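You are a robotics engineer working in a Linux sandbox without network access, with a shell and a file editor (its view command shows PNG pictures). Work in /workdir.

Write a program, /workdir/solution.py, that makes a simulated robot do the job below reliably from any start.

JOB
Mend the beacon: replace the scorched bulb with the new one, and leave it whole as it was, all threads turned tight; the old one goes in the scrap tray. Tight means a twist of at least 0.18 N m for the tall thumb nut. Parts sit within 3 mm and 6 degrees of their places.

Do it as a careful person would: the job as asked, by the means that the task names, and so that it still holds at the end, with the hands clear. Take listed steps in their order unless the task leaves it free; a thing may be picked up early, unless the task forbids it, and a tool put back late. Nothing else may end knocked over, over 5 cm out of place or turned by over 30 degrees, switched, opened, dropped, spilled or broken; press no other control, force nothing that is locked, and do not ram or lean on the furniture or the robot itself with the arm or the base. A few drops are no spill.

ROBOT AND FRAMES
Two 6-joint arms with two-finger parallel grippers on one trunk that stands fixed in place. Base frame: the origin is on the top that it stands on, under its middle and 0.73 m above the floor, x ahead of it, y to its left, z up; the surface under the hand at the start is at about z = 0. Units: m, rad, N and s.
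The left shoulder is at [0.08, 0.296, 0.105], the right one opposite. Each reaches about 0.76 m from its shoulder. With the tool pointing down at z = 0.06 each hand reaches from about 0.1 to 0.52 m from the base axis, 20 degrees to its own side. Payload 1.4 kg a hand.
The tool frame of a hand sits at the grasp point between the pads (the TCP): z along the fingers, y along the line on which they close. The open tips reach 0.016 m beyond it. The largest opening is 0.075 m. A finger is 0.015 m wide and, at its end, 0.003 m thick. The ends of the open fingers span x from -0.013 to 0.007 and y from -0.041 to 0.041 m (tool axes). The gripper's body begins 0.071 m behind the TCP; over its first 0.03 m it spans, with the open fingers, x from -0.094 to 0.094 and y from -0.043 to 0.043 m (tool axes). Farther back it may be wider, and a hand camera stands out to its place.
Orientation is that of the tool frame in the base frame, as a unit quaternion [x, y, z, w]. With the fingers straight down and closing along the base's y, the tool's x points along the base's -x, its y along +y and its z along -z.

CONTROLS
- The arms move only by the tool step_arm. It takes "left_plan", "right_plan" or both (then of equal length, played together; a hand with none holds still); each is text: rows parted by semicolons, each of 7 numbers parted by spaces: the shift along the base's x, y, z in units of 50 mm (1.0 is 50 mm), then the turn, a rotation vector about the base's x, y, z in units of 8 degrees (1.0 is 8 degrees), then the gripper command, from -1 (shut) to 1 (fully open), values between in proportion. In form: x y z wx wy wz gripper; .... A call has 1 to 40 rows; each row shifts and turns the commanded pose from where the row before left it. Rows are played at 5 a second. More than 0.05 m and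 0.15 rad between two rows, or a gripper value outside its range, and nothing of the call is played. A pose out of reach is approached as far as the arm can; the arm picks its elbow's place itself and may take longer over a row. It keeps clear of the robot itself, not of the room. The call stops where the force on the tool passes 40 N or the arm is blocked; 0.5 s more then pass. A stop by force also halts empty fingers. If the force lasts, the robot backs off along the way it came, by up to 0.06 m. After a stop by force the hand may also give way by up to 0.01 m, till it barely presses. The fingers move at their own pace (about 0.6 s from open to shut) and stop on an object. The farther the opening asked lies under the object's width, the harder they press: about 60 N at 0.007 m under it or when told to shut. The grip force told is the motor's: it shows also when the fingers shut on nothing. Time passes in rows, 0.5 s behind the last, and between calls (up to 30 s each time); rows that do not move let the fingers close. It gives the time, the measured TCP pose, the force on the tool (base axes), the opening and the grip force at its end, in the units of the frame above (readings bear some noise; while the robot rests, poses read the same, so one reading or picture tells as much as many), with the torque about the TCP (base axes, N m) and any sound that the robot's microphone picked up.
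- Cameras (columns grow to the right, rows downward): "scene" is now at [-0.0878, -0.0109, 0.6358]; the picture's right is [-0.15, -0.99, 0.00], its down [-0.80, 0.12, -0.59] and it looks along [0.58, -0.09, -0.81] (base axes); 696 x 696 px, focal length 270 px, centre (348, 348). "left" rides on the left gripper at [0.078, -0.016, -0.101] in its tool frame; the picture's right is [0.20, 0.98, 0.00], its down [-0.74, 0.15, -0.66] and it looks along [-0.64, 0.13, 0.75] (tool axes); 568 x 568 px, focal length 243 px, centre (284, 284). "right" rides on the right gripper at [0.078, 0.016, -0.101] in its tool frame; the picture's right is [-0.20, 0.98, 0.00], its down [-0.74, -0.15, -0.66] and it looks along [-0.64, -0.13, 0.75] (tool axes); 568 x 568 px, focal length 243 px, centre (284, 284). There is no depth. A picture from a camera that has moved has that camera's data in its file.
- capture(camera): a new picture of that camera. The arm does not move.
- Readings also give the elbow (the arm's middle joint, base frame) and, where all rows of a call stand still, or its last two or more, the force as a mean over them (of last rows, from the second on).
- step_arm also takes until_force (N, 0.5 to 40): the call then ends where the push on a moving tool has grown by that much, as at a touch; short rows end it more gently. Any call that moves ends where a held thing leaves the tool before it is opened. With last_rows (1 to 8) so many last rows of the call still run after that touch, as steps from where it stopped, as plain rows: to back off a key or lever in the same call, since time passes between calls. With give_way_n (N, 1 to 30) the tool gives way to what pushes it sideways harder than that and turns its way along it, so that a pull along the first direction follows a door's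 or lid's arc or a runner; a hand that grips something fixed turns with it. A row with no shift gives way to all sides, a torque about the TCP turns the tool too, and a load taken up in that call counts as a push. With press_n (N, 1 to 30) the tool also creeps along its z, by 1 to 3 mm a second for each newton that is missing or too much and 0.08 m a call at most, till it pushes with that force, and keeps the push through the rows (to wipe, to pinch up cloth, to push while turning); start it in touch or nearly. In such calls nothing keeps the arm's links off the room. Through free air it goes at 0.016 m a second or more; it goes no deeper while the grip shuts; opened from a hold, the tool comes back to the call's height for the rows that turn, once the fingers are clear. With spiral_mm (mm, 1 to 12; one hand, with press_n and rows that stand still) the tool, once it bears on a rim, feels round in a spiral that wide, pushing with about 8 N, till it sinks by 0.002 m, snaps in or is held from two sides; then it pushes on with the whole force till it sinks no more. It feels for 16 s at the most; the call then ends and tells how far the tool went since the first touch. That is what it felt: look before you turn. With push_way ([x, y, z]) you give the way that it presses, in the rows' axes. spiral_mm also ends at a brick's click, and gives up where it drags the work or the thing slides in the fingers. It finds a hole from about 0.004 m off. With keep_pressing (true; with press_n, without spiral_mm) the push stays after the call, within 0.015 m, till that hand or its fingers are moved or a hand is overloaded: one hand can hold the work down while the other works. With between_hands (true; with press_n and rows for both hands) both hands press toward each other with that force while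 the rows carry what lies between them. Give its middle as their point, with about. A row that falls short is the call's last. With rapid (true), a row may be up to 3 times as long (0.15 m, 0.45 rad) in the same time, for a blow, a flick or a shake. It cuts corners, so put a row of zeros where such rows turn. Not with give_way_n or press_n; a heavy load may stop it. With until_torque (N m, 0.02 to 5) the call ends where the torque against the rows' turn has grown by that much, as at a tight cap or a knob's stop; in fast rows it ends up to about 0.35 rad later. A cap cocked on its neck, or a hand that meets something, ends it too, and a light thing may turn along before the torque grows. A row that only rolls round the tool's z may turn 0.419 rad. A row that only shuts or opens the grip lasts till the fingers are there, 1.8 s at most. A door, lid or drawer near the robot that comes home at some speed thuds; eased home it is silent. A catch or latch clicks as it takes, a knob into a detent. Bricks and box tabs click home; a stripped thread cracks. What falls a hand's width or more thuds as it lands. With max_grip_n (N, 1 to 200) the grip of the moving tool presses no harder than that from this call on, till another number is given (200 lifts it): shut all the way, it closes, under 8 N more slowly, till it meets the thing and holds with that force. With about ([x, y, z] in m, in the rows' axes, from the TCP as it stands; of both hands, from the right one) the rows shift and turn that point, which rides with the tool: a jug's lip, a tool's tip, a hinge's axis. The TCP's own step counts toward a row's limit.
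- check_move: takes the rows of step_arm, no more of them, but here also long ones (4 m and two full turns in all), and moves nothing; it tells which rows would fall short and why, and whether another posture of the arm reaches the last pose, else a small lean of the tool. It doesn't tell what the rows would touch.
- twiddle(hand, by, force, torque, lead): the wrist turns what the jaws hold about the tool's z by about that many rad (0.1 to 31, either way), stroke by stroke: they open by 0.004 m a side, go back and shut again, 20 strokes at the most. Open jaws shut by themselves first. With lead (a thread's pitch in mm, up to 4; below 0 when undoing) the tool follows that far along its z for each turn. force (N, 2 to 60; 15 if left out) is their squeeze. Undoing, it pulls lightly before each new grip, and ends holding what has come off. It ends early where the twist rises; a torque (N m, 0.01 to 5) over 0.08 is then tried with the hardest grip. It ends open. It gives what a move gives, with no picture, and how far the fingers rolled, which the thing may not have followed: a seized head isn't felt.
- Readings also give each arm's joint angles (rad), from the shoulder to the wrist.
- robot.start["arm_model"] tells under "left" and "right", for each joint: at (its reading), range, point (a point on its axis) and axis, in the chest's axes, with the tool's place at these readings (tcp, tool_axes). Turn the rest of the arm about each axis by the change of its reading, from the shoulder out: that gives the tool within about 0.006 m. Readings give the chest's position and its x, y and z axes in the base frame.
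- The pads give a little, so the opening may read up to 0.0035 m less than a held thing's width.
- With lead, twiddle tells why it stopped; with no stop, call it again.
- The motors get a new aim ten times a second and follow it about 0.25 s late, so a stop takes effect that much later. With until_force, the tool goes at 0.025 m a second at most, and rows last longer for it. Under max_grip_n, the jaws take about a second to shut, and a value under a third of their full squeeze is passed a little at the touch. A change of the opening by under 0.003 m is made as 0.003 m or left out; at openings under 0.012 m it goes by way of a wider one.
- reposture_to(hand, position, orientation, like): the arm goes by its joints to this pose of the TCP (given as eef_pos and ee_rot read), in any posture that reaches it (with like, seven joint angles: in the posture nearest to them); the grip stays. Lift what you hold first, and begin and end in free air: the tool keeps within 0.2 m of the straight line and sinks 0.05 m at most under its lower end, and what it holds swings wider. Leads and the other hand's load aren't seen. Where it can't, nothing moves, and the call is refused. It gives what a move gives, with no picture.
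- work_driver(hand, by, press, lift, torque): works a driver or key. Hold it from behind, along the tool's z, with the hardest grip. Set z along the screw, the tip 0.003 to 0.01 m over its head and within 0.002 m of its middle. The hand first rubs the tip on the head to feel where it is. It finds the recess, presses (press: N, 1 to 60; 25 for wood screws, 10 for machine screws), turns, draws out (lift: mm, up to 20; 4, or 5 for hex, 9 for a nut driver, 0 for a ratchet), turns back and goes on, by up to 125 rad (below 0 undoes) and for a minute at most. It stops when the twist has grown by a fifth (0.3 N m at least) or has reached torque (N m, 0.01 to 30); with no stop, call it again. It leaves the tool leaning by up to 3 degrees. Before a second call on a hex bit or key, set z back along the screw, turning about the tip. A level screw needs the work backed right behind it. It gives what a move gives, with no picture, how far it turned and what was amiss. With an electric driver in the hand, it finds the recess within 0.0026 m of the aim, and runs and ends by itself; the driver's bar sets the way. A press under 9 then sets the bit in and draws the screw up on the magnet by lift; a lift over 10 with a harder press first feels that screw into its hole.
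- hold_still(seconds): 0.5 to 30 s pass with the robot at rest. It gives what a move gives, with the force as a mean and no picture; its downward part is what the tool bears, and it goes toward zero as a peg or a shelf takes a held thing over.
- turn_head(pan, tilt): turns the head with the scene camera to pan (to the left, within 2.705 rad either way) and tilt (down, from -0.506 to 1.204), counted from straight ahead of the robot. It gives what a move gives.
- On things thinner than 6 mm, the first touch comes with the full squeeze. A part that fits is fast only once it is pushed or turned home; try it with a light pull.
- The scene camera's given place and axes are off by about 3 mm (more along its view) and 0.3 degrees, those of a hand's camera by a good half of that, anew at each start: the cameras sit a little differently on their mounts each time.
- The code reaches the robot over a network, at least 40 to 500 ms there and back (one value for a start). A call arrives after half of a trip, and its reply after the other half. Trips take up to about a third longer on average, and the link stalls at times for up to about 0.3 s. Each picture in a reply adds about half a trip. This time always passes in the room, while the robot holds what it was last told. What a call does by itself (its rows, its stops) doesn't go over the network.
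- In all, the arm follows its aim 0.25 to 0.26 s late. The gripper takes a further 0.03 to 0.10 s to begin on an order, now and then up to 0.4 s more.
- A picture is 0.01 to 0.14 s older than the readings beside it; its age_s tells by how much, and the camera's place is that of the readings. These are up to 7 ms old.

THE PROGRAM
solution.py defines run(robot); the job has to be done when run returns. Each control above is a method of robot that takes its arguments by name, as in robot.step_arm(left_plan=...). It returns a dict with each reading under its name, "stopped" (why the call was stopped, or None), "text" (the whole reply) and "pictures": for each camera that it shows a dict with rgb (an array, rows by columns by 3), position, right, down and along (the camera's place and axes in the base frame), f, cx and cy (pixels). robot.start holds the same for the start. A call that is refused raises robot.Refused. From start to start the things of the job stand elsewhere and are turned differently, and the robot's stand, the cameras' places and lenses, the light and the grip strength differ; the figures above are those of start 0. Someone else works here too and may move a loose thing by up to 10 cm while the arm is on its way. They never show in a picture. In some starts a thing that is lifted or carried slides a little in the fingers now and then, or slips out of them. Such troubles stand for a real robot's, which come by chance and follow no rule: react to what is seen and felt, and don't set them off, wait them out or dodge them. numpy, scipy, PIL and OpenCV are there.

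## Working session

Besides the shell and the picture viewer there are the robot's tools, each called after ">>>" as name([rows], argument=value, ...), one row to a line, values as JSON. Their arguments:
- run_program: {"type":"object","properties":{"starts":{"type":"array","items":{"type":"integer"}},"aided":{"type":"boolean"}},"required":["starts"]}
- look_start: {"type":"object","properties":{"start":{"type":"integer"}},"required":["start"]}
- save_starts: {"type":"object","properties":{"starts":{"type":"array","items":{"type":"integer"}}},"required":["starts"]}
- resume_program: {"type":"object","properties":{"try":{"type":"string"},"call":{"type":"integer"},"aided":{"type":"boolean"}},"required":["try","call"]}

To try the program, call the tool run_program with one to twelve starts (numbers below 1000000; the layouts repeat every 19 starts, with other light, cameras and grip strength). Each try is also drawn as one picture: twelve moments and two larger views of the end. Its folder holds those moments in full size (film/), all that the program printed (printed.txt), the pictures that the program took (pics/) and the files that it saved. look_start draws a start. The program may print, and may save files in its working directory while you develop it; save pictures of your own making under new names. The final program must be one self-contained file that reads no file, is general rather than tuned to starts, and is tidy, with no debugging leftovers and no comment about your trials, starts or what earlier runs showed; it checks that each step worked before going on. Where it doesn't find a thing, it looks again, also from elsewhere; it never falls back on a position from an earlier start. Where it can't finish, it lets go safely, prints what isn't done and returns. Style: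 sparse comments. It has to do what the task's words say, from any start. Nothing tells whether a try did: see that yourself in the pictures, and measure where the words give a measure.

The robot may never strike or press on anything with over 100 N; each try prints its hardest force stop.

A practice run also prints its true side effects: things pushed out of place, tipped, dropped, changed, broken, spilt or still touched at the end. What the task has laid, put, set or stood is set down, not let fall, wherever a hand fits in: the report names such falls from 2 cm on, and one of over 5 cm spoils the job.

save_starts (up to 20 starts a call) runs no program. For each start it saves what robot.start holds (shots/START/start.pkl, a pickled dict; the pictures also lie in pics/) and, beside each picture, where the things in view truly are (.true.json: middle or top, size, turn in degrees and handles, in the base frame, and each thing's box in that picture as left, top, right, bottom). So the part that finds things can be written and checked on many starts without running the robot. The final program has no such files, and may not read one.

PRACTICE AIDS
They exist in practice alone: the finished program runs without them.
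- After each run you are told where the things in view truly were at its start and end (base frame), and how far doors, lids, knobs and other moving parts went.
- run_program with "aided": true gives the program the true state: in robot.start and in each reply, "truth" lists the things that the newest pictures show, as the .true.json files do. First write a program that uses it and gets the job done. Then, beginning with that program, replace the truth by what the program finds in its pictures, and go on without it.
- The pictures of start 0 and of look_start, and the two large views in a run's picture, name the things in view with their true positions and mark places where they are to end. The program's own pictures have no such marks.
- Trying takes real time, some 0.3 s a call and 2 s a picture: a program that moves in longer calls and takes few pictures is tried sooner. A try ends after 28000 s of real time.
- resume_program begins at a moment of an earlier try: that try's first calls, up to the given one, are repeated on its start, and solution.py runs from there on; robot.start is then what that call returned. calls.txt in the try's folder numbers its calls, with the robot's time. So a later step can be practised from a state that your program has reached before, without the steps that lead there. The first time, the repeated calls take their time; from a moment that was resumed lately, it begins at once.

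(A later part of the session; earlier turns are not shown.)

```bash
cd /workdir && cat src/b_parts.py src/f_room.py
```

```text
# ---------------------------------------------------------------- the things of the job

TOP, STUD, PITCH, THREAD = 0.028, 0.064, 0.001, 0.006
WIRES = [(x, y) for x in (0.0196, -0.0196) for y in (0.0196, -0.0196)]

BASE = ([Solid(block(0.0829, 0.0427, -0.01, 0.028, 0.0049), 'warm'), Solid(block(0.1043, 0.0115, 0, 0.0028), 'any'),
         Solid(drum(0.0203, 0.028, 0.03), 'any'), Solid(drum(0.0122, 0.03, 0.037), 'dark')]
        + [Solid(drum(0.009, 0.028, 0.032, x), 'any') for x in (-STUD, STUD)]
        + [Solid(drum(0.0029, 0.032, 0.0454, x, n=16), 'any') for x in (-STUD, STUD)])
BASE_BULK = [Lump(0.004, 0, 0.028, 0.079, 0.039), Lump(0, 0, 0.005, 0.105, 0.012), Lump(0.02, 0.028, 0.038),
             Lump(0.004, 0.028, 0.046, x=-STUD), Lump(0.004, 0.028, 0.046, x=STUD)]

TRAY = [Solid(np.vstack([drum(0.007, 0, 0.024, x, 0.002, 16) + (0, y, 0) for x in (-0.0535, 0.0535)
                         for y in (-0.0375, 0.0375)]), 'yellow')]
TRAY_FLOOR = 0.004
TRAY_BULK = ([Lump(0, 0, TRAY_FLOOR, 0.06, 0.045)]
             + [Lump(0.003, 0, 0.026, 0, 0.042, x=x) for x in (-0.057, 0.057)]
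             + [Lump(0.003, 0, 0.026, 0.057, 0, y=y) for y in (-0.042, 0.042)])

CHIP_ROWS = (0.0204, 0.0274, 0.0344)
CHIPS = [Solid(carry(about('z', k * np.pi / 3), block(0.0004, 0.0021, z - 0.0021, z + 0.0021, x=0.0102)), 'chip')
         for k in range(6) for z in CHIP_ROWS]

EASEL = about('x', np.radians(-29.5))
LEAFLET = [Solid(carry(EASEL, block(0.2124, 0.001, 0, 0.303)), 'warm')]
LEAFLET_BULK = [Lump(0.005, 0, 0.305, 0.212, 0.01, y=0.01).at(EASEL), Lump(0, 0, 0.12, 0.212, 0.06, y=0.135)]


def moved(shape, T, shown=True):
    solids = [copy.copy(s) for s in shape]
    for s in solids:
        normals = s.planes[:, :3] @ T[:3, :3].T
        s.V, s.middle, s.kind = carry(T, s.V), carry(T, s.middle), s.kind if shown else None
        s.planes = np.c_[normals, s.planes[:, 3] - normals @ T[:3, 3]]
    return solids


class Part:
    """A loose part: its make, its seat on the beacon, and where it is now.

    It is pinched at height pinch, depth beyond the TCP, where it is width wide. Over its seat, the tight fit
    begins at height mouth, and it is free of what it covers at height clear. It rests at the angles in leans.
    """

    def __init__(self, name, shape, bulk, seat, width, pinch, depth, force, mouth, clear, leans,
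                 tilt=0.25, turned=True, threaded=False):
        self.name, self.shape, self.bulk, self.seat = name, shape, bulk, pose(seat)
        self.width, self.pinch, self.depth, self.force, self.tilt = width, pinch, depth, force, tilt
        self.mouth, self.clear, self.leans = mouth, clear, np.radians(leans)
        self.turned, self.threaded = turned, threaded
        self.V = np.vstack([s.V for s in shape]).clip((-1, -1, 0))
        self.middle = np.array([0, 0, self.V[:, 2].max() / 2])
        self.radius = norm(self.V[:, :2], axis=1).max()
        self.place, self.pose, self.untouched, self.left_alone = 'seat', None, True, False
        self.hand = self.grip = self.taken = None
        self.taken_from = self.twist = 0.0

    def laid(self, R, xy, floor=0.0):
        """Poses with the turns R that touch the floor and have the part's middle over xy."""
        middle = R[..., :3, :3] @ self.middle
        low = (R[..., 2, :3] @ self.V.T).min(-1)
        return shifted(R, np.stack(np.broadcast_arrays(*(xy - middle[..., :2]).T, floor - low), -1))

    def rests(self, xy, step=np.pi / 12, floor=0.0):
        """Poses in which it may rest at xy; left alone, it is still the same way up."""
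        leans = [self.nearest_lean(self.pose)] if self.left_alone else self.leans
        turns = [about('z', yaw) @ about('y', a) @ about('z', np.pi / 2 if a < 2 else 0) for a in leans
                 for yaw in (np.arange(0, 2 * np.pi, step) if np.sin(a) > 0.1 else
                             [0] if self.turned else np.arange(0, np.pi, step / 2))]
        return self.laid(np.array(turns), xy, floor)

    def nearest_lean(self, T):
        return self.leans[np.abs(self.leans - lean(T)).argmin()]

    def settled(self, T, floor=0.0):
        """The rest that the part comes to when let go at T."""
        off = self.nearest_lean(T) - lean(T)
        R = pose(R=spin(off * unit(np.cross(UP, T[:3, 2]))) @ T[:3, :3])
        return self.laid(R, self.centre(T)[:2], floor)

    def found_at(self, T):
        """Take a measured pose; of the turns that look alike, keep the one nearest to the last."""
        turn = 0.0 if self.pose is None else heading((inv(T) @ self.pose)[:, 0])
        self.pose = T @ about('z', turn if self.turned else turn - wrap(turn, np.pi))

    def centre(self, T=None):
        return carry(self.pose if T is None else T, self.middle)

    def upright(self):
        return lean(self.pose) < 0.3

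    def held_at(self, yaw, tilt):
        """Tool poses in the part's frame; from the side the fingers reach only a little past its axis."""
        depth = np.where(np.abs(tilt) < 0.8, self.depth, 0.016 - min(0.2 * self.width, 0.008))
        return pose((0, 0, self.pinch)) @ facing(yaw, tilt) @ pose(np.multiply.outer(-depth, UP))

    def held_by_ends(self, down, tilt, side, skew, aside):
        """Tool poses, in the frame of a lying part, that close on its two ends."""
        R = about('z', down) @ about('x', skew) @ about('z', tilt) @ about('y', np.pi / 2)
        return pose(self.middle) @ R @ about('z', side * np.pi / 2) @ pose(np.outer(aside, (1, 0, 0)) - 0.0115 * UP)

    def pinched(self, grip):
        """The point between the pads, and the part's width there."""
        return (self.middle, 2 * self.middle[2]) if abs(grip[2, 1]) > 0.7 else (self.pinch * UP, self.width)

    def hold(self, hand, grip):
        self.hand, self.grip = hand, self.squeezed(grip)
        self.taken = self.grip

    def squeezed(self, grip):
        """The grip after the pads have centred the part and turned it flat against them."""
        point, T = self.pinched(grip)[0], inv(grip)
        axis = T[:3, 2]
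        flush = unit(axis * ((0, 1, 0) if abs(axis[1]) > 0.7 else (1, 0, 1)))
        R = spin(np.cross(axis, flush)) @ T[:3, :3]
        return inv(pose(carry(T, point) * (1, 0, 1) - R @ point, R))


def make_parts():
    nut = [Solid(drum(0.0128, 0.0151, 0.0278), 'dark'), Solid(drum(0.0064, 0, 0.0151), 'warm'),
           Solid(drum(0.0031, 0.0278, 0.028, n=16), 'dark')]
    guard = ([Solid(drum(0.009, 0.0558, 0.0707, edge=0.001), 'any'), Solid(drum(0.0311, 0, 0.0029), 'any'),
              Solid(block(0.0739, 0.0097, 0, 0.0029), 'any')]
             + [Solid(drum(0.0249, z, z + 0.0008), 'any') for z in (-0.0006, 0.0027)]
             + [Solid(drum(0.0042, z, z + 0.0002, x, n=16), 'any') for z in (-0.0002, 0.0029) for x in (-STUD, STUD)]
             + [Solid(rod((x, y, 0.003), (x, y, 0.0565), 0.0013), 'wire') for x, y in WIRES]
             + [Solid(rod((0, 0, 0.0578), (x, y, 0.0578), 0.0013), 'wire') for x, y in WIRES])
    guard_bulk = [Lump(0.002, 0, 0.0595, 0.02, 0.02), Lump(0.009, 0.056, 0.071), Lump(0, 0, 0.003, 0.074, 0.01),
                  Lump(0.031, 0, 0.003)]
    lens = [Solid(lathe((0.0237, 0.051), (0.021, 0.054)), 'red'), Solid(drum(0.0291, 0, 0.0035), 'red'),
            Solid(drum(0.0233, 0.0038, 0.0508))]
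    diffuser = [Solid(drum(0.0167, 0, 0.0443), 'faint'), Solid(lathe((0.0167, 0.0443), (0.0153, 0.0464)), 'faint'),
                Solid(drum(0.014, 0.0464, 0.0466), 'pale')]

    def bulb(name, kind, force):
        shape = [Solid(drum(0.01, 0.0145, 0.0404, edge=0.003), kind), Solid(drum(0.0075, 0, 0.0145), 'any'),
                 Solid(drum(0.0046, 0.0404, 0.0406, n=16), 'any')]
        return Part(name, shape, [Lump(0.01, 0, 0.04)], (0, 0, 0.028), 0.02, 0.029, 0.008, force, 0.01, 0.01,
                    (0, 90, 180))

    return [Part('thumb nut', nut, [Lump(0.0128, 0, 0.028)], (x, 0, 0.035), 0.0256, 0.0218, 0.0097, 20, 0.011, 0.011,
                 (0, 67, 90, 180), tilt=0.0, threaded=True) for x in (STUD, -STUD)] + [
        Part('guard', guard, guard_bulk, (0, 0, 0.032), 0.018, 0.0665, 0.011, 50, 0.014, 0.051, (0, 99, 133),
             turned=False),
        Part('lens', lens, [Lump(0.023, 0, 0.0545), Lump(0.029, 0, 0.004)], (0, 0, 0.028), 0.047, 0.036, 0.004, 30,
             0.005, 0.047, (0, 97, 180)),
        Part('diffuser', diffuser, [Lump(0.0167, 0, 0.047)], (0, 0, 0.028), 0.0334, 0.032, 0.004, 25, 0.005, 0.04,
             (0, 90, 180)),
        bulb('scorched bulb', 'dark', 18), bulb('new bulb', 'bulb', 28)]


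# ---------------------------------------------------------------- keeping clear

FINGER = [(0.0162, 0.005, -0.0073, 0.0026), (0.002, 0.0054, -0.018, 0.0048), (-0.012, 0.006, -0.029, 0.007),
          (-0.021, 0.006, -0.04, 0.011), (-0.03, 0.006, -0.05, 0.0145), (-0.039, 0.006, -0.06, 0.018),
          (-0.049, 0.006, -0.085, 0.023), (-0.056, 0.006, -0.1, 0.028)]
POLE = [Lump(0.052, 0, 0.042), Lump(0.034, 0, 0.075), Lump(0.026, 0, 0.6).at(about('y', -0.2))]


def hand_dots(hand, opening, load=()):
    """Balls (x, y, z, radius) in the tool frame that stand for the hand and what it holds."""
    dots = [(near + (far - near) * u, side * (opening / 2 + thick * v), z, 0)
            for z, near, far, thick in FINGER for side in (-1, 1)
            for u, v in ((0, 1), (1, 1), (0, 0), (0.5, 1), (1, 0))[:2 if z > 0 else 5]]
    dots += zip(*grid(np.linspace(-0.092, 0.003, 5), (-0.038, 0, 0.038), (-0.068, -0.1), 0.008))
    dots += [(*carry(MOUNT[hand], (0, 0, -0.009)), 0.022), (0.04, 0, -0.125, 0.018)]
    dots += [(-0.044, 0, z, 0.04) for z in (-0.125, -0.16)]
    return np.array(dots + [(*p, 0.002) for lump in load for p in lump.dots()])


def link_dots(points):
    """Points along the upper arm, the forearm and the wrist."""
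    links = (1, 2, (0.4, 0.7, 1)), (2, 3, (0.25, 0.5, 0.75, 1)), (4, 4, (0,))
    return np.stack([points[..., a, :] * (1 - t) + points[..., b, :] * t for a, b, ts in links for t in ts], -2)


class Room:
    """What stands where, and ways for the arms between it."""

    def __init__(self, rig):
        self.rig, self.cal = rig, rig.cal
        self.parts = make_parts()
        self.tray = self.leaflet = None
        self.bounds, self.walls, self.shunned = [], [], []
        self.home = {h: np.r_[rig.q(h)[0], -0.5, 1.7, 1.45, 1.57, 0] for h in HANDS}

    def fence(self):
        """Keep the work to a strip round the beacon that is no wider than the arms' own places."""
        B = self.cal.beacon()
        own = np.vstack([carry(inv(B) @ self.cal.tool(h, self.home[h]), hand_dots(h, FULL)[:, :3]) for h in HANDS])
        self.bounds = [Lump(0, -1, 1, 2, 1, y=1.34).at(B)]
        for side in (-1, 1):
            self.bounds += [Lump(0, -1, 1, 1, 2, x=side * (1 + max(0.4, (side * own[:, 0]).max() + 0.045))).at(B),
                            Lump(0, -1, 0.07, 1, 2, x=side * 1.34).at(B)]
            foot = max(side * carry(inv(B), (*chain.foot, 0))[0] for chain in self.rig.chain.values())
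            self.walls += [Lump(0, -1, 1, 1, 2, x=side * (1 + max(0.445, foot + 0.135))).at(B)]

    def seat(self, part):
        return self.cal.beacon() @ part.seat

    def furniture(self):
        lumps = [b.at(self.cal.beacon()) for b in BASE_BULK] + POLE
        for T, bulk in ((self.tray, TRAY_BULK), (self.leaflet, LEAFLET_BULK)):
            lumps += [b.at(T) for b in bulk if T is not None]
        for chain in self.rig.chain.values():
            x, y = chain.foot
            lumps += [Lump(0.06, 0, 0.12, x=x, y=y), Lump(0, 0, 0.006, 0.037, 0.102, x, y)]
        return lumps

    def lying_about(self, but=None):
        return [p for p in self.parts if p is not but and p.place not in ('hand', 'lost')]

    def lumps(self, hand, but=None):
        other = HANDS[hand == 'left']
        T, points = self.cal.arm(other, self.home[other])
        idle = np.vstack([link_dots(points), carry(T, [(-0.044, 0, -0.09), (-0.02, 0, -0.02), (0.05, 0, -0.1)])])
        return (self.furniture() + self.bounds + [b.at(p.pose) for p in self.lying_about(but) for b in p.bulk]
                + [Lump(0.065, z - 0.06, z + 0.06, x=x, y=y) for x, y, z in idle])

    def clearance(self, hand, q, dots, lumps):
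        """How far the arm keeps from everything, up to 0.05 m, at each of the joint readings q."""
        T, points = self.cal.arm(hand, q)
        P, links, r = carry(T, dots[:, :3]), link_dots(points), dots[:, 3]
        upper = points[:, 2, None] - points[:, 1, None]
        arm = P - points[:, 1, None]
        t = np.clip((arm * upper).sum(-1) / (upper * upper).sum(-1), 0, 1)
        free = np.minimum((norm(arm - t[..., None] * upper, axis=-1) - 0.045 - r).min(1), 0.05)
        free = np.minimum(free, 2.5 * (P[..., 2] - r - 0.001).min(1))
        middle = carry(T, [(-0.01, 0, -0.06)])[:, 0]
        size = (norm(dots[:, :3] - (-0.01, 0, -0.06), axis=1) + r).max()
        for lump in lumps:
            k = np.flatnonzero((lump.distance(middle) - size < free) & (free > -0.01))
            if len(k):
                free[k] = np.minimum(free[k], (lump.distance(P[k]) - r).min(1))
        for lump in self.walls + [b for b in lumps if b.half[2] > 0.1 and b.half[:2].max() < 0.5]:
            free = np.minimum(free, lump.distance(links).min(1) - 0.045)
        return free

    def cost(self, hand, stages, dots, lumps, least=0.002, wanted=0.02):
        """Awkwardness of each of many moves through the tool poses in stages; infinite where it cannot be made."""
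        chain, cost = self.rig.chain[hand], np.zeros(len(stages[0]))
        k, q = np.arange(len(cost)), None
        for T in stages:
            q = self.cal.joints(hand, T[k], q)
            margin = chain.margin(q)
            for h, S in self.shunned:
                if h == hand:
                    d = gap(S, T[k])
                    margin[(norm(d[:, :3], axis=1) < 0.03) & (norm(d[:, 3:], axis=1) < 0.25)] = -1
            ok = margin > 0.05
            k, q, margin = k[ok], q[ok], margin[ok]
            if not len(k):
                break
            free = self.clearance(hand, q, dots, lumps)
            cost[k] = np.maximum(cost[k], 3 * lack(free, wanted) ** 2 + lack(margin, 0.3) ** 2 + lack(q[:, 2], 0.9) / 2)
            k, q = k[free > least], q[free > least]
            if not len(k):
                break
        return np.where(np.isin(np.arange(len(cost)), k), cost, np.inf)

    def route(self, hand, q0, q1, dots, lumps, wanted=0.022):
        """Postures on a short, clear way from q0 to q1."""
        chain, rng = self.rig.chain[hand], np.random.default_rng(0)
        rear = -np.eye(6)[1]

        def eased(q):
            tucked = np.r_[q[0], self.home[hand][1:5], q[5]]
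            return [q + k * rear for k in (0, 0.1, 0.22, 0.4)] + [q + k * (tucked - q) for k in (0.35, 0.7, 1)]

        ways = [[a, b] for a in eased(q0) for b in eased(q1)] + [[q] for q in eased((q0 + q1) / 2)]
        for size in np.linspace(0.1, 0.6, 250):
            ways.append([q0 + t * (q1 - q0) + size * (rear / 2 + rng.normal(size=6) * (0.5, 0.5, 0.5, 0.7, 0.5, 1))
                         for t in (0.15, 0.85)])
        ways = [way for way in ways if chain.margin(np.array(way)).min() > 0.03] + [[]]
        ways = [np.array([q0] + way + [q1]) for way in ways]
        lengths = [np.abs(np.diff(way, axis=0) * (1, 1, 1, 0.6, 0.6, 0.4)).max(1) for way in ways]
        ends = self.clearance(hand, np.array([q0, q1]), dots, lumps)
        best = -np.inf, None
        for i in np.argsort([d.sum() for d in lengths]):
            way, stops = ways[i], np.r_[0, np.cumsum(lengths[i] + 1e-9)]
            s = np.linspace(0, stops[-1], 3 + int(stops[-1] / 0.035))
            q = np.array([np.interp(s, stops, joint) for joint in way.T]).T
            need = np.minimum(wanted, np.minimum(ends[0] + 0.04 * s, ends[1] + 0.04 * s[::-1]))
            spare = (self.clearance(hand, q, dots, lumps) - need).min()
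            if spare > best[0]:
                best = spare, way[1:][(lengths[i] > 1e-6) | (np.arange(len(way) - 1) == len(way) - 2)]
            if spare > -0.002:
                break
        if best[0] < -0.01:
            raise Setback('no clear way for the %s hand' % hand)
        return best[1]
```

```bash
cd /workdir && cat src/g_eyes.py src/h_plan.py
```

```text
# ---------------------------------------------------------------- finding things

TWISTS = about('z', np.radians(np.arange(-30, 31, 2)))


class Eyes:
    """Finds the things in the pictures and keeps the room up to date."""

    def __init__(self, room):
        self.room, self.rig, self.cal = room, room.rig, room.cal

    def beacon_shape(self, but=None):
        return BASE + [s for p in self.room.parts if p.place == 'seat' and p is not but
                       for s in moved(p.shape, inv(self.cal.beacon()) @ p.pose, p.untouched)]

    def loose_solids(self, but=None):
        room = self.room
        solids = [s for p in room.parts if p is not but and p.place not in ('seat', 'lost')
                  for s in moved(p.shape, p.pose)]
        return solids + (moved(LEAFLET, room.leaflet) if room.leaflet is not None else [])

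    def screens(self, part):
        """What may hide the part; its own seat does not count."""
        near = part.place in ('seat', 'perch', 'hand')
        shape = self.beacon_shape(part)
        return self.loose_solids(part) + moved(shape[len(BASE):] if near else shape, self.cal.beacon())

    def look(self, name, busy=None, learn_mount=False):
        """A picture, placed by the beacon where that shows; busy is a part whose place is in doubt."""
        room, view = self.room, self.rig.look(name)
        self.latest = view
        if learn_mount:
            self.cal.see_fingers(view, self.rig.width(name))
        for p in room.parts:
            if p.place == 'hand':
                p.pose = self.rig.tool(p.hand) @ inv(p.grip)
        others = self.loose_solids() + (moved(busy.shape, busy.pose) if busy and busy.place == 'seat' else [])
        before = self.cal.beacon()
        view.placed = self.cal.see_beacon(view, self.beacon_shape(busy), others).ok
        for p in room.parts:
            if p.place in ('seat', 'perch'):
                p.pose = self.cal.beacon() @ inv(before) @ p.pose
        if view.placed and name != 'scene':
            self.rig.nudge[name] = gap(self.cal.tool(name, view.q), view.T @ inv(self.cal.mount(name)))
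        return view

    def robot_mask(self, view):
        mask = view.blind.copy()
        for hand in HANDS:
            T, points = self.cal.arm(hand, self.rig.q(hand))
            balls = [(p, 0.06) for p in link_dots(points)]
            balls += [(p, 0.03) for p in carry(T, hand_dots(hand, FULL)[::3, :3])]
            for p, r in balls if hand != view.name else []:
                depth = carry(inv(view.T), p)[2]
                if depth > r:
                    cv2.circle(mask, tuple(view.pixel(p).astype(int).tolist()), int(view.f * r / depth), 1, -1)
        return mask

    def in_reach(self, P):
        out = np.min([norm(P[..., :2] - chain.foot, axis=-1) for chain in self.rig.chain.values()], 0)
        return (P[..., 0] > 0.02) & (out < 0.56)

    def on_table(self, view, shape, T, shift=0.004, turn=0.05, others=()):
        return Fit([view], shape, T, spread(shift, shift, 0.001, 0.004, 0.004, turn), others)

    def find_beacon(self, view):
        parts = self.room.parts[:-1]
        rough = BASE[:1] + [s for p in parts[:2] + parts[3:4] for s in moved(p.shape[:1], p.seat)]
        found = [(0, None)]
        for uv in peaks(view.F[..., 2] - np.median(view.F[..., 2]), 3, 16, 0.2):
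            p = view.ground(uv, 0.06)
            if self.in_reach(p):
                yaws = heading(p) + np.linspace(-np.pi, 0, 24, endpoint=False)
                found += hunt(view, rough, [flat(*p[:2], yaw) for yaw in yaws], 0.015, blur=1.3)[:1]
        support, T = max(found, key=lambda f: f[0])
        if support < 0.3:
            return False
        self.cal.x[:3] = *T[:2, 3], heading(T[:, 0])
        for p in parts:
            p.pose = self.room.seat(p)
        placed = self.cal.see_beacon(view, self.beacon_shape()).ok
        for p in parts:
            p.pose = self.room.seat(p)
        return placed

    def find_tray(self, view):
        yellow = view.F[..., 1] - view.F[..., 2]
        found = [(0, None)]
        for uv in peaks(np.clip(yellow - np.median(yellow), 0, 0.8), 8, 4, 0.3):
            p = view.ground(uv, 0.015)
            if self.in_reach(p):
                found += hunt(view, TRAY, [flat(*p[:2], yaw) for yaw in np.arange(24) * np.pi / 24], 0.03)[:1]
        support, T = max(found, key=lambda f: f[0])
        if support > 0.55:
            T = self.on_table(view, TRAY, T).T
            self.room.tray = flat(*T[:2, 3], heading(T[:, 0]))
        return support > 0.55

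    def refind_tray(self, view):
        others = self.loose_solids() + moved(self.beacon_shape(), self.cal.beacon())
        turned = self.room.tray @ about('z', np.linspace(-0.2, 0.2, 7))
        support, T = hunt(view, TRAY, turned, 0.02, others, 1.5)[0]
        fit = self.on_table(view, TRAY, T, others=others)
        found = support > 0.6 and fit.share > 0.35
        if found:
            self.room.tray = flat(*fit.T[:2, 3], heading(fit.T[:, 0]))
        return found

    def find_leaflet(self, view):
        view.blind = self.robot_mask(view)
        B = self.cal.beacon()
        guesses = [B @ flat(0, 0.19, yaw) for yaw in np.radians(np.arange(-33, 34, 3))]
        found = hunt(view, LEAFLET, guesses, 0.24, blur=2.0, plane=B[:3, :2].T * [[1], [0.6]])[:5]
        fit = max((self.on_table(view, LEAFLET, T, 0.006, 0.03) for _, T in found), key=lambda f: f.merit)
        if fit.count > 80 and fit.share > 0.6:
            self.room.leaflet = flat(*fit.T[:2, 3], heading(fit.T[:, 0]))
        return self.room.leaflet is not None

    def floor(self, p):
        """The height of what lies under a point."""
        for T, lump, z in (self.cal.beacon(), BASE_BULK[0], TOP), (self.room.tray, TRAY_BULK[0], TRAY_FLOOR):
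            if T is not None and lump.at(T).distance(np.r_[p[:2], z / 2]) < 0:
                return z
        return 0.0

    def classify(self, part):
        """Name the place of a part from its pose; on its seat it can only be the right way up."""
        seat = self.room.seat(part)
        if norm(part.centre() - part.centre(seat)) < 0.012 and lean(part.pose) > 2.5:
            part.pose = part.pose @ pose(part.middle) @ about('x', np.pi) @ pose(-part.middle)
        off = inv(seat) @ part.pose
        if norm(off[:2, 3]) < 0.012 and off[2, 3] > -0.008 and lean(off) < 0.6:
            part.place = 'perch'
        else:
            part.place = 'tray' if self.floor(part.centre()) == TRAY_FLOOR else 'table'

    def sightings(self, part, view):
        """Likely poses of a part, from the patches of a view that nothing known accounts for."""
        room = self.room
        scale = view.f / min(norm(view.ground(view.c * (1, 0.7)) - view.T[:3, 3]), 0.8)
        table = cv2.medianBlur(np.ascontiguousarray(view.rgb), min(2 * int(0.055 * scale) + 1, 151)) + 12.0
        odd = np.log((cv2.GaussianBlur(view.rgb.astype(np.float32), (0, 0), 1.0) + 12) / table)
        odd = np.dstack([odd.mean(2), odd[..., 0] - odd[..., 2], odd[..., 0] - odd[..., 1]])
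        kind = part.shape[0].kind
        odd = np.clip(odd[..., 0] if kind == 'bulb' else strength(KINDS.index(kind), odd), 0, 0.4)
        mask = self.robot_mask(view)
        for lump in room.furniture() + [b.at(p.pose) for p in room.lying_about(part) for b in p.bulk]:
            Pc = carry(inv(view.T), lump.dots())
            if (Pc[:, 2] > 0.02).sum() > 3:
                cover(mask, view.flatten(Pc[Pc[:, 2] > 0.02]), 3)
        ground = view.ground(np.dstack(np.meshgrid(*map(np.arange, mask.shape[::-1]))), 0.01)
        mask |= ~self.in_reach(ground) | (np.min([b.distance(ground) for b in room.bounds], 0) < 0)
        odd, found = odd * (mask == 0), []

        def likely(P):
            away = 0 * P[..., 0] if part.pose is None else norm(P[..., :2] - part.centre()[:2], axis=-1)
            return np.interp(away, (0.12, 0.3), (1, 0.5))

        for uv in peaks(odd * likely(ground), 0.006 * scale, 6, 0.03):
            rests = part.rests(view.ground(uv, 0.012)[:2], np.pi / 8)
            support, T = hunt(view, part.shape, rests, 0.006 + 0.6 * part.radius)[0]
            patch = np.zeros_like(mask)
            cover(patch, view.pixel(carry(T, part.shape[0].V)), 0)
            support *= min(1, odd[patch > 0].sum() / (0.12 * patch.sum() + 1))
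            found += [(support * likely(T[:3, 3]), T)] if support > 0.25 else []
        return [T for _, T in sorted(found, key=lambda f: -f[0])[:3]]

    def on_furniture(self, part, view, point):
        """Likely poses of a part on the beacon or in the tray, whose top is at that point."""
        fits = [self.recognise(part, view, [raised(self.room.seat(part), dz) for dz in (0, 0.005, 0.01)], 0.006),
                self.recognise(part, view, part.rests(point[:2], np.pi / 8, point[2]), 0.075)]
        return [f.T for f in sorted(fits, key=lambda f: -f.merit) if f.share > SEEN]

    @staticmethod
    def lying_doubt(part, T, shift, tilt):
        return doubt(T, pose(part.centre(T)), np.diag([shift, shift, 0.0008 + 0.02 * tilt, tilt, tilt, 0.08]))

    @staticmethod
    def match(part, view, T, S, others):
        """Fit a part near T. A round part keeps its turn, though the new bulb's chips are followed round."""
        shape, start = part.shape, T
        if part.turned:
            S = S.copy()
            S[5], S[:, 5], S[5, 5] = 0, 0, 1e-8
        if shape[0].kind == 'bulb':
            shape, start, S[5, 5] = shape + CHIPS, T @ about('z', np.radians(10) * speckle(view, T).argmax()), 0.02
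        fit = Fit([view], shape, start, S, others, reaches=(3, 2, 2))
        if shape[0].kind == 'bulb':
            fit.share = max(fit.share, 0.8 * speckle(view, fit.T).max())
        if part.turned:
            fit.T = fit.T @ about('z', heading((inv(fit.T) @ T)[:, 0]))
        return fit

    def recognise(self, part, view, guesses, span):
        """The best fit among guessed poses that may be off by span."""
        others = self.screens(part)
        fits = [self.match(part, view, T, self.lying_doubt(part, T, 0.002, 0.03), others)
                for _, T in hunt(view, part.shape, guesses, span, others)[:4]]
        return max(fits, key=lambda f: f.merit)

    def refind(self, part, view):
        """Measure a part that ought to be where it was left; False if it is not about there."""
        T = part.pose
        near = self.match(part, view, T, self.lying_doubt(part, T, 0.0015, 0.01), self.screens(part))
        floor = self.floor(part.centre())
        wide = self.recognise(part, view, [T] + list(part.rests(part.centre()[:2], floor=floor)), 0.03)
        fit = wide if wide.merit > 1.25 * max(near.merit, 0) + 4 else near
        if fit.share < SEEN:
            return False
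        part.found_at(fit.T)
        return True

    def in_hand(self, part, view):
        """Measure how the part sits between the fingers; returns whether it has slid since it was taken."""
        tool = view.T @ inv(self.cal.mount(view.name))
        T, others = tool @ inv(part.taken), self.screens(part)
        pinch = pose(carry(T, part.pinched(part.taken)[0]), tool[:3, :3])

        def fitted(T, shift, turn):
            S = doubt(T, pinch, np.diag([shift, 0.0004, shift, 0.006, turn, max(turn, 0.015)]))
            return self.match(part, view, T, S, others)

        def best(guesses):
            return [G for _, G in hunt(view, part.shape, guesses, 0.014, others, plane=tool[:3, ::2].T)[:2]]

        swings = pinch @ about('y', np.radians(np.arange(-40, 41, 4))) @ inv(pinch)
        starts = [T] + best(swings @ T)
        if not part.turned:
            starts += best(T @ TWISTS) + best(starts[1] @ TWISTS)
            starts += best(swings @ starts[3])
        near, wide = fitted(T, 0.0008, 0.006), max((fitted(G, 0.0016, 0.04) for G in starts), key=lambda f: f.merit)
        d = gap(T, wide.T)
        far = norm(d[:3]) + max(part.radius, 0.02) * norm(d[3:]) > 0.002
        slid = far and wide.share > SEEN and wide.merit > 1.2 * max(near.merit, 0) + 5
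        fit = wide if slid else near
        if fit.share > SEEN:
            part.grip, part.pose = inv(fit.T) @ tool, fit.T
        if slid:
            part.taken = part.grip
        return slid

    def seated(self, part, view, height=0.0):
        """Measure a part that ought to sit on its seat: its pose relative to that, or None if it does not show."""
        seat = self.room.seat(part)
        T = raised(seat @ about('z', heading((inv(seat) @ part.pose)[:, 0])), height)
        S = spread(0.0007, 0.0007, 0.001, 0.008, 0.008, 0.015)
        amiss = [raised(T, dz) for dz in np.arange(0.004, part.mouth + 0.003 - height, 0.0025)]
        if part.radius > 0.015:
            for turn in about('z', np.arange(0, 2 * np.pi, np.pi / 4 if part.turned else np.pi)):
                edge = turn @ pose((part.radius, 0, 0))
                amiss.append(T @ edge @ about('y', part.mouth / 1.8 / part.radius) @ inv(edge))
        others = self.screens(part)
        for dz in () if part.turned else (0, part.mouth):
            amiss += [G for _, G in hunt(view, part.shape, raised(T, dz) @ TWISTS, 0.003, others)[:2]]
        near, *fits = (self.match(part, view, G, S, others) for G in [T] + amiss)
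        wide = max(fits, key=lambda f: f.merit)
        fit = wide if wide.merit > 1.1 * max(near.merit, 0) + 4 else near
        return inv(T) @ fit.T if fit.share > SEEN else None


# ---------------------------------------------------------------- choosing hands, grips and places

RISE = 0.045
DRAWN_BACK = pose((0, 0, -0.02))
TOP_TILTS = np.array([0, 0.12, -0.12, 0.25, -0.25, 0.4])
SIDE_TILTS = np.radians([54, 58, 62, 68, 78, 90, 102, 115, 130, 146, 156, 168,
                         -168, -156, -146, -115, -102, -90, -78, -65])
STANDING_TILT = np.radians(58)


class Planner:
    """Goals: 'seat', 'tray', and on the table 'stand', 'lie' (ready to be stood up) and 'between' (for both hands)."""

    def __init__(self, room):
        self.room, self.cal, self.chain = room, room.cal, room.rig.chain

    @staticmethod
    def opening(part, grip):
        return min(FULL, part.pinched(grip)[1] + 0.014)

    @staticmethod
    def rise(part, at_seat):
        return max(part.clear + 0.012, 0.026) if at_seat else RISE

    @staticmethod
    def overhang(tools, floor=0.0):
        """How far these tool poses have to rise for the fingertips to clear the floor."""
        return np.maximum(floor + 0.003 - carry(tools, hand_dots('left', 0.04)[:, :3])[..., 2].min(-1), 0)

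    def reach_cost(self, hand, part, tools, opening, rise, give=0.004):
        lift = np.minimum(self.overhang(tools), give)
        stages = [raised(tools, lift + dz) for dz in (0, rise / 3, rise)]
        return self.room.cost(hand, stages, hand_dots(hand, opening), self.room.lumps(hand, part)) + 300 * lift

    def fits_round(self, part, grip):
        """Whether the open fingers get to a grip without running into the part itself."""
        dots = carry(np.array([grip, grip @ DRAWN_BACK]), hand_dots('left', self.opening(part, grip))[:, :3])
        return min(b.distance(dots).min() for b in part.bulk) > -0.002

    def grips(self, part):
        """Tool poses in the part's frame that come from above, with their kinds and costs."""
        down = heading(-part.pose[2, :3])
        if part.upright():
            kind, yaw = grid(np.arange(len(TOP_TILTS)), np.arange(36) * np.pi / 18)
            grips, cost = part.held_at(yaw, part.tilt + TOP_TILTS[kind]), 1.2 * np.abs(TOP_TILTS[kind])
            cost = cost + 0.05 * np.abs(wrap(yaw - part.taken_from))
        else:
            kind, yaw = grid(np.arange(len(SIDE_TILTS)), down + np.arange(24) * np.pi / 12)
            grips, cost = part.held_at(yaw, SIDE_TILTS[kind]), np.zeros(len(kind))
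            if part.width < 0.03 and part.turned:
                tilt, side, skew, aside = grid(np.arange(-0.7, 0.71, 0.14), (-1, 1), (0, -0.17, 0.17), (0.002, 0.006))
                grips = np.vstack([grips, part.held_by_ends(down, tilt, side, skew, aside)])
                kind, cost = np.r_[kind, -np.ones(len(tilt), int)], np.r_[cost, 1.5 + 2 * np.abs(skew) + 80 * aside]
            # Off-centre grips reach a part that lies close to something.
            grips = np.vstack([grips @ pose((0, y, 0)) for y in (0, 0.005, -0.005)])
            kind, cost = np.tile(kind, 3), np.r_[cost, cost + 9, cost + 9]
        tools = part.pose @ grips
        lift = self.overhang(tools, carry(part.pose, part.V)[:, 2].min())
        ok = (tools[:, 2, 2] < -0.65) & (np.abs(tools[:, 2, 1]) < 0.3) & (lift < 0.005)
        cost = cost + 2 * np.abs(tools[:, 2, 1]) + 300 * lift
        grips = inv(part.pose) @ raised(tools, lift)
        if not part.upright():
            ok &= [self.fits_round(part, grip) and (part.turned or lean(part.pose) < 2) for grip in grips]
        return grips[ok], (kind if part.turned else np.arange(len(kind)))[ok], cost[ok]

    def taking(self, part, goal):
        """The best (hand, grip) with which the part can be both taken and brought to the goal, or None."""
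        grips, kinds, costs = self.grips(part)
        options, known, best = [], {}, (np.inf, None)
        for hand in HANDS:
            cost = costs.copy()
            for opening in {self.opening(part, g) for g in grips}:
                k = np.array([self.opening(part, g) == opening for g in grips])
                cost[k] += self.reach_cost(hand, part, part.pose @ grips[k], opening,
                                           self.rise(part, part.place in ('seat', 'perch')))
            options += [(cost[i], hand, i) for i in np.flatnonzero(np.isfinite(cost))]
        for cost, hand, i in sorted(options):
            if cost > best[0] or (best[1] and len(known) > (80 if goal == 'seat' else 7)):
                break
            if (hand, kinds[i]) not in known:
                known[hand, kinds[i]] = self.placing(hand, part, part.squeezed(grips[i]), goal)[0]
            if cost + known[hand, kinds[i]] < best[0]:
                best = cost + known[hand, kinds[i]], (hand, grips[i])
        return best[1]

    def seating(self, hand, part, grip):
        """As placing; a part that fits only one way round needs room to spare, since it may turn in the grip."""
        opening, rise = self.opening(part, grip), self.rise(part, True)
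        yaws = np.arange(0, 2 * np.pi, np.pi / 18 if part.turned else np.pi)
        poses = self.room.seat(part) @ about('z', yaws)
        cost = self.reach_cost(hand, part, poses @ grip, opening, rise)
        cost += (0.05 if part.threaded else 0.6 if part.turned else 9) * np.minimum(np.abs(wrap(yaws)), 1)
        if part.threaded:
            cost += self.reach_cost(hand, part, poses @ about('z', -0.8) @ grip, opening, 0.006)
        for turn in () if part.turned or np.isinf(cost.min()) else (-0.22, 0.22):
            cost += 0.4 * np.minimum(self.reach_cost(hand, part, poses @ about('z', turn) @ grip, opening, rise), 7)
        return cost.min(), poses[cost.argmin()]

    def placing(self, hand, part, grip, goal):
        """The best (cost, pose of the part) at the goal for this grip."""
        if goal == 'seat':
            return self.seating(hand, part, grip)
        opening = self.opening(part, grip)
        tilts = np.radians(np.arange(-36, 61, 4))
        wanted = {'lie': [np.pi / 2], 'tray': part.leans[:2], 'rest': part.leans}.get(goal, [0])
        off = np.abs(lean(facing(0, tilts) @ inv(grip))[:, None] - wanted).min(1)
        steady = 0.14 if goal != 'tray' and part.radius < 0.015 else 0.23
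        tilt_cost = 5 * off + 0.3 * np.abs(tilts)
        few = [i for i in np.argsort(tilt_cost) if off[i] < {'lie': 0.6, 'rest': np.pi}.get(goal, steady)]
        few = few[:12 if goal == 'rest' else 6 if off.min() > 0.1 or part.pose[2, 2] < -0.7 else 4]
        spots, spot_cost = self.spots(hand, part, goal)
        others = self.room.lumps(hand, part)
        bulk = np.vstack([b.dots() for b in part.bulk])
        best = np.inf, None
        for first in range(0, len(spots) if few else 0, 10):
            s, t, turn = grid(np.arange(first, min(first + 10, len(spots))), few, np.linspace(-1.8, 1.8, 9))
            R = facing(heading(spots[s] - self.chain[hand].foot) + turn, tilts[t]) @ inv(grip)
            poses = part.laid(pose(R=R[:, :3, :3]), spots[s], TRAY_FLOOR if goal == 'tray' else 0.0)
            cost = spot_cost[s] + tilt_cost[t] + 0.05 * np.abs(turn)
            cost += self.reach_cost(hand, part, poses @ grip, opening, RISE, 0.016 if goal == 'rest' else 0.004)
            k = np.flatnonzero(np.isfinite(cost))
            if goal != 'tray' and len(k):
                room_left = np.min([b.distance(carry(poses[k], bulk)).min(1) for b in others], 0)
                cost[k] += np.where(room_left > 0.018, 2 * lack(room_left, 0.05) ** 2, np.inf)
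            if goal == 'lie' and len(k):
                lying = part.laid(about('z', heading(poses[k, :3, 2])) @ about('y', np.pi / 2), spots[s[k]])
                tools = lying @ part.held_at(0.0, STANDING_TILT)
                cost[k] += np.min([self.reach_cost(h, part, tools, part.width + 0.014, RISE) for h in HANDS], 0)
            if cost.min() < best[0]:
                best = cost.min(), poses[cost.argmin()]
            if best[1] is not None and (best[0] < 1.5 or first >= 20):
                break
        return best

    def spots(self, hand, part, goal):
        """Free places for a part, the handiest first, with their costs."""
        room = self.room
        if goal == 'tray':
            xy = np.transpose(grid((0, -0.02, 0.02), (0, -0.008, 0.008), 0))
            return carry(room.tray, xy)[:, :2], 15 * norm(xy, axis=1)
        P = np.transpose(grid(np.arange(0.1, 0.5, 0.02), np.arange(-0.44, 0.45, 0.02), 0.005))
        free = np.min([b.distance(P) for b in room.lumps(hand, part)], 0) - min(part.radius, 0.04)
        out = np.array([norm(P[:, :2] - self.chain[h].foot, axis=1) for h in (HANDS if goal == 'between' else [hand])])
        ideal = 0.29 if part.upright() else 0.33
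        cost = (3 * lack(free, 0.06) ** 2 + 1.5 * norm(P[:, :2] - self.cal.beacon()[:2, 3], axis=1)
                + 40 * ((out - ideal) ** 2).max(0))
        k = np.flatnonzero((free > 0.02) & (out.min(0) > 0.17) & (out.max(0) < 0.43))
        chosen = []
        for i in k[np.argsort(cost[k])]:
            if all(norm(P[i] - P[j]) > 0.025 for j in chosen) and len(chosen) < 60:
                chosen.append(i)
        return P[chosen, :2], cost[chosen]

    def shoving(self, part):
        """The best (hand, first tool pose, last tool pose) to push a part's top aside into the open, or None."""
        V, bulk = carry(part.pose, part.V), carry(part.pose, np.vstack([b.dots() for b in part.bulk]))
        top, best = V[V[:, 2] > V[:, 2].max() - 0.002].mean(0), (np.inf, None)
        way, under, yaw, tilt = grid(np.arange(12) * np.pi / 6, (0.005, 0.012), np.arange(8) * np.pi / 4, (0, 0.4))
        d = np.c_[np.cos(way), np.sin(way), 0 * way]
        first = shifted(facing(yaw, tilt), top - np.outer(under, UP) - 0.025 * d) @ pose((0, 0, -0.016))
        middle, last = shifted(first, 0.035 * d), shifted(first, 0.07 * d)
        for hand in HANDS:
            dots, others = hand_dots(hand, 0.0), self.room.lumps(hand, part)
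            room_left = np.min([b.distance(bulk + 0.04 * d[:, None]).min(1) for b in others], 0)
            cost = (self.room.cost(hand, [raised(first, RISE), first], dots, self.room.lumps(hand), 0.001, 0.005)
                    + self.room.cost(hand, [middle, last], dots, others) - 200 * under
                    + 12 * lack(room_left, 0.035) ** 2 + 4 * np.abs(d @ part.pose[:3, 2]))
            if cost.min() < best[0]:
                best = cost.min(), (hand, first[cost.argmin()], last[cost.argmin()])
        return best[1]

    def sweep(self, nut):
        """The hand, tilt and widest range of headings for turning a nut."""
        best = 0, None
        for hand, tilt in [(h, t) for t in (0, 0.12, 0.25) for h in HANDS]:
            yaws = heading(nut.pose[:2, 3] - self.chain[hand].foot) + np.arange(-2.1, 2.1, 0.04)
            tools = pose(self.room.seat(nut)[:3, 3]) @ nut.held_at(yaws, tilt)
            stages, dots = [raised(tools, dz) for dz in (0, 0.012, 0.03)], hand_dots(hand, nut.width + 0.012)
            cost = self.room.cost(hand, stages, dots, self.room.lumps(hand, nut), least=0.006, wanted=0.012)
            for run in np.split(np.arange(len(yaws)), np.flatnonzero(np.isinf(cost))):
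                run = run[np.isfinite(cost[run])]
                while len(run) > 66:
                    run = run[1:] if cost[run[0]] > cost[run[-1]] else run[:-1]
                worth = len(run) / (1 + cost[run].mean() + 6 * tilt) if len(run) > 10 else 0
                if worth > best[0]:
                    best = worth, (hand, tilt, yaws[run[0]], yaws[run[-1]])
        return best[1]

    def vantage(self, hand, point, away, turn, tilt, clear=0.02):
        """(cost, tool pose) for a look at a point, as near as may be to the given distance, turn and tilt."""
        d, a, t = grid((0, 0.03, -0.025, 0.06, 0.1), np.arange(-1.8, 1.81, 0.3), (0, 0.15, 0.3, 0.5, 0.7))
        R = facing(heading(point[:2] - self.chain[hand].foot) + a, t)
        tools = shifted(R, point - (away + d)[:, None] * R[:, :3, 2])
        cost = self.room.cost(hand, [tools], hand_dots(hand, FULL), self.room.lumps(hand), clear, 1.3 * clear)
        cost += 15 * np.abs(d) + np.abs(a - turn) + 1.5 * np.abs(t - tilt)
        return cost.min(), tools[cost.argmin()]
```

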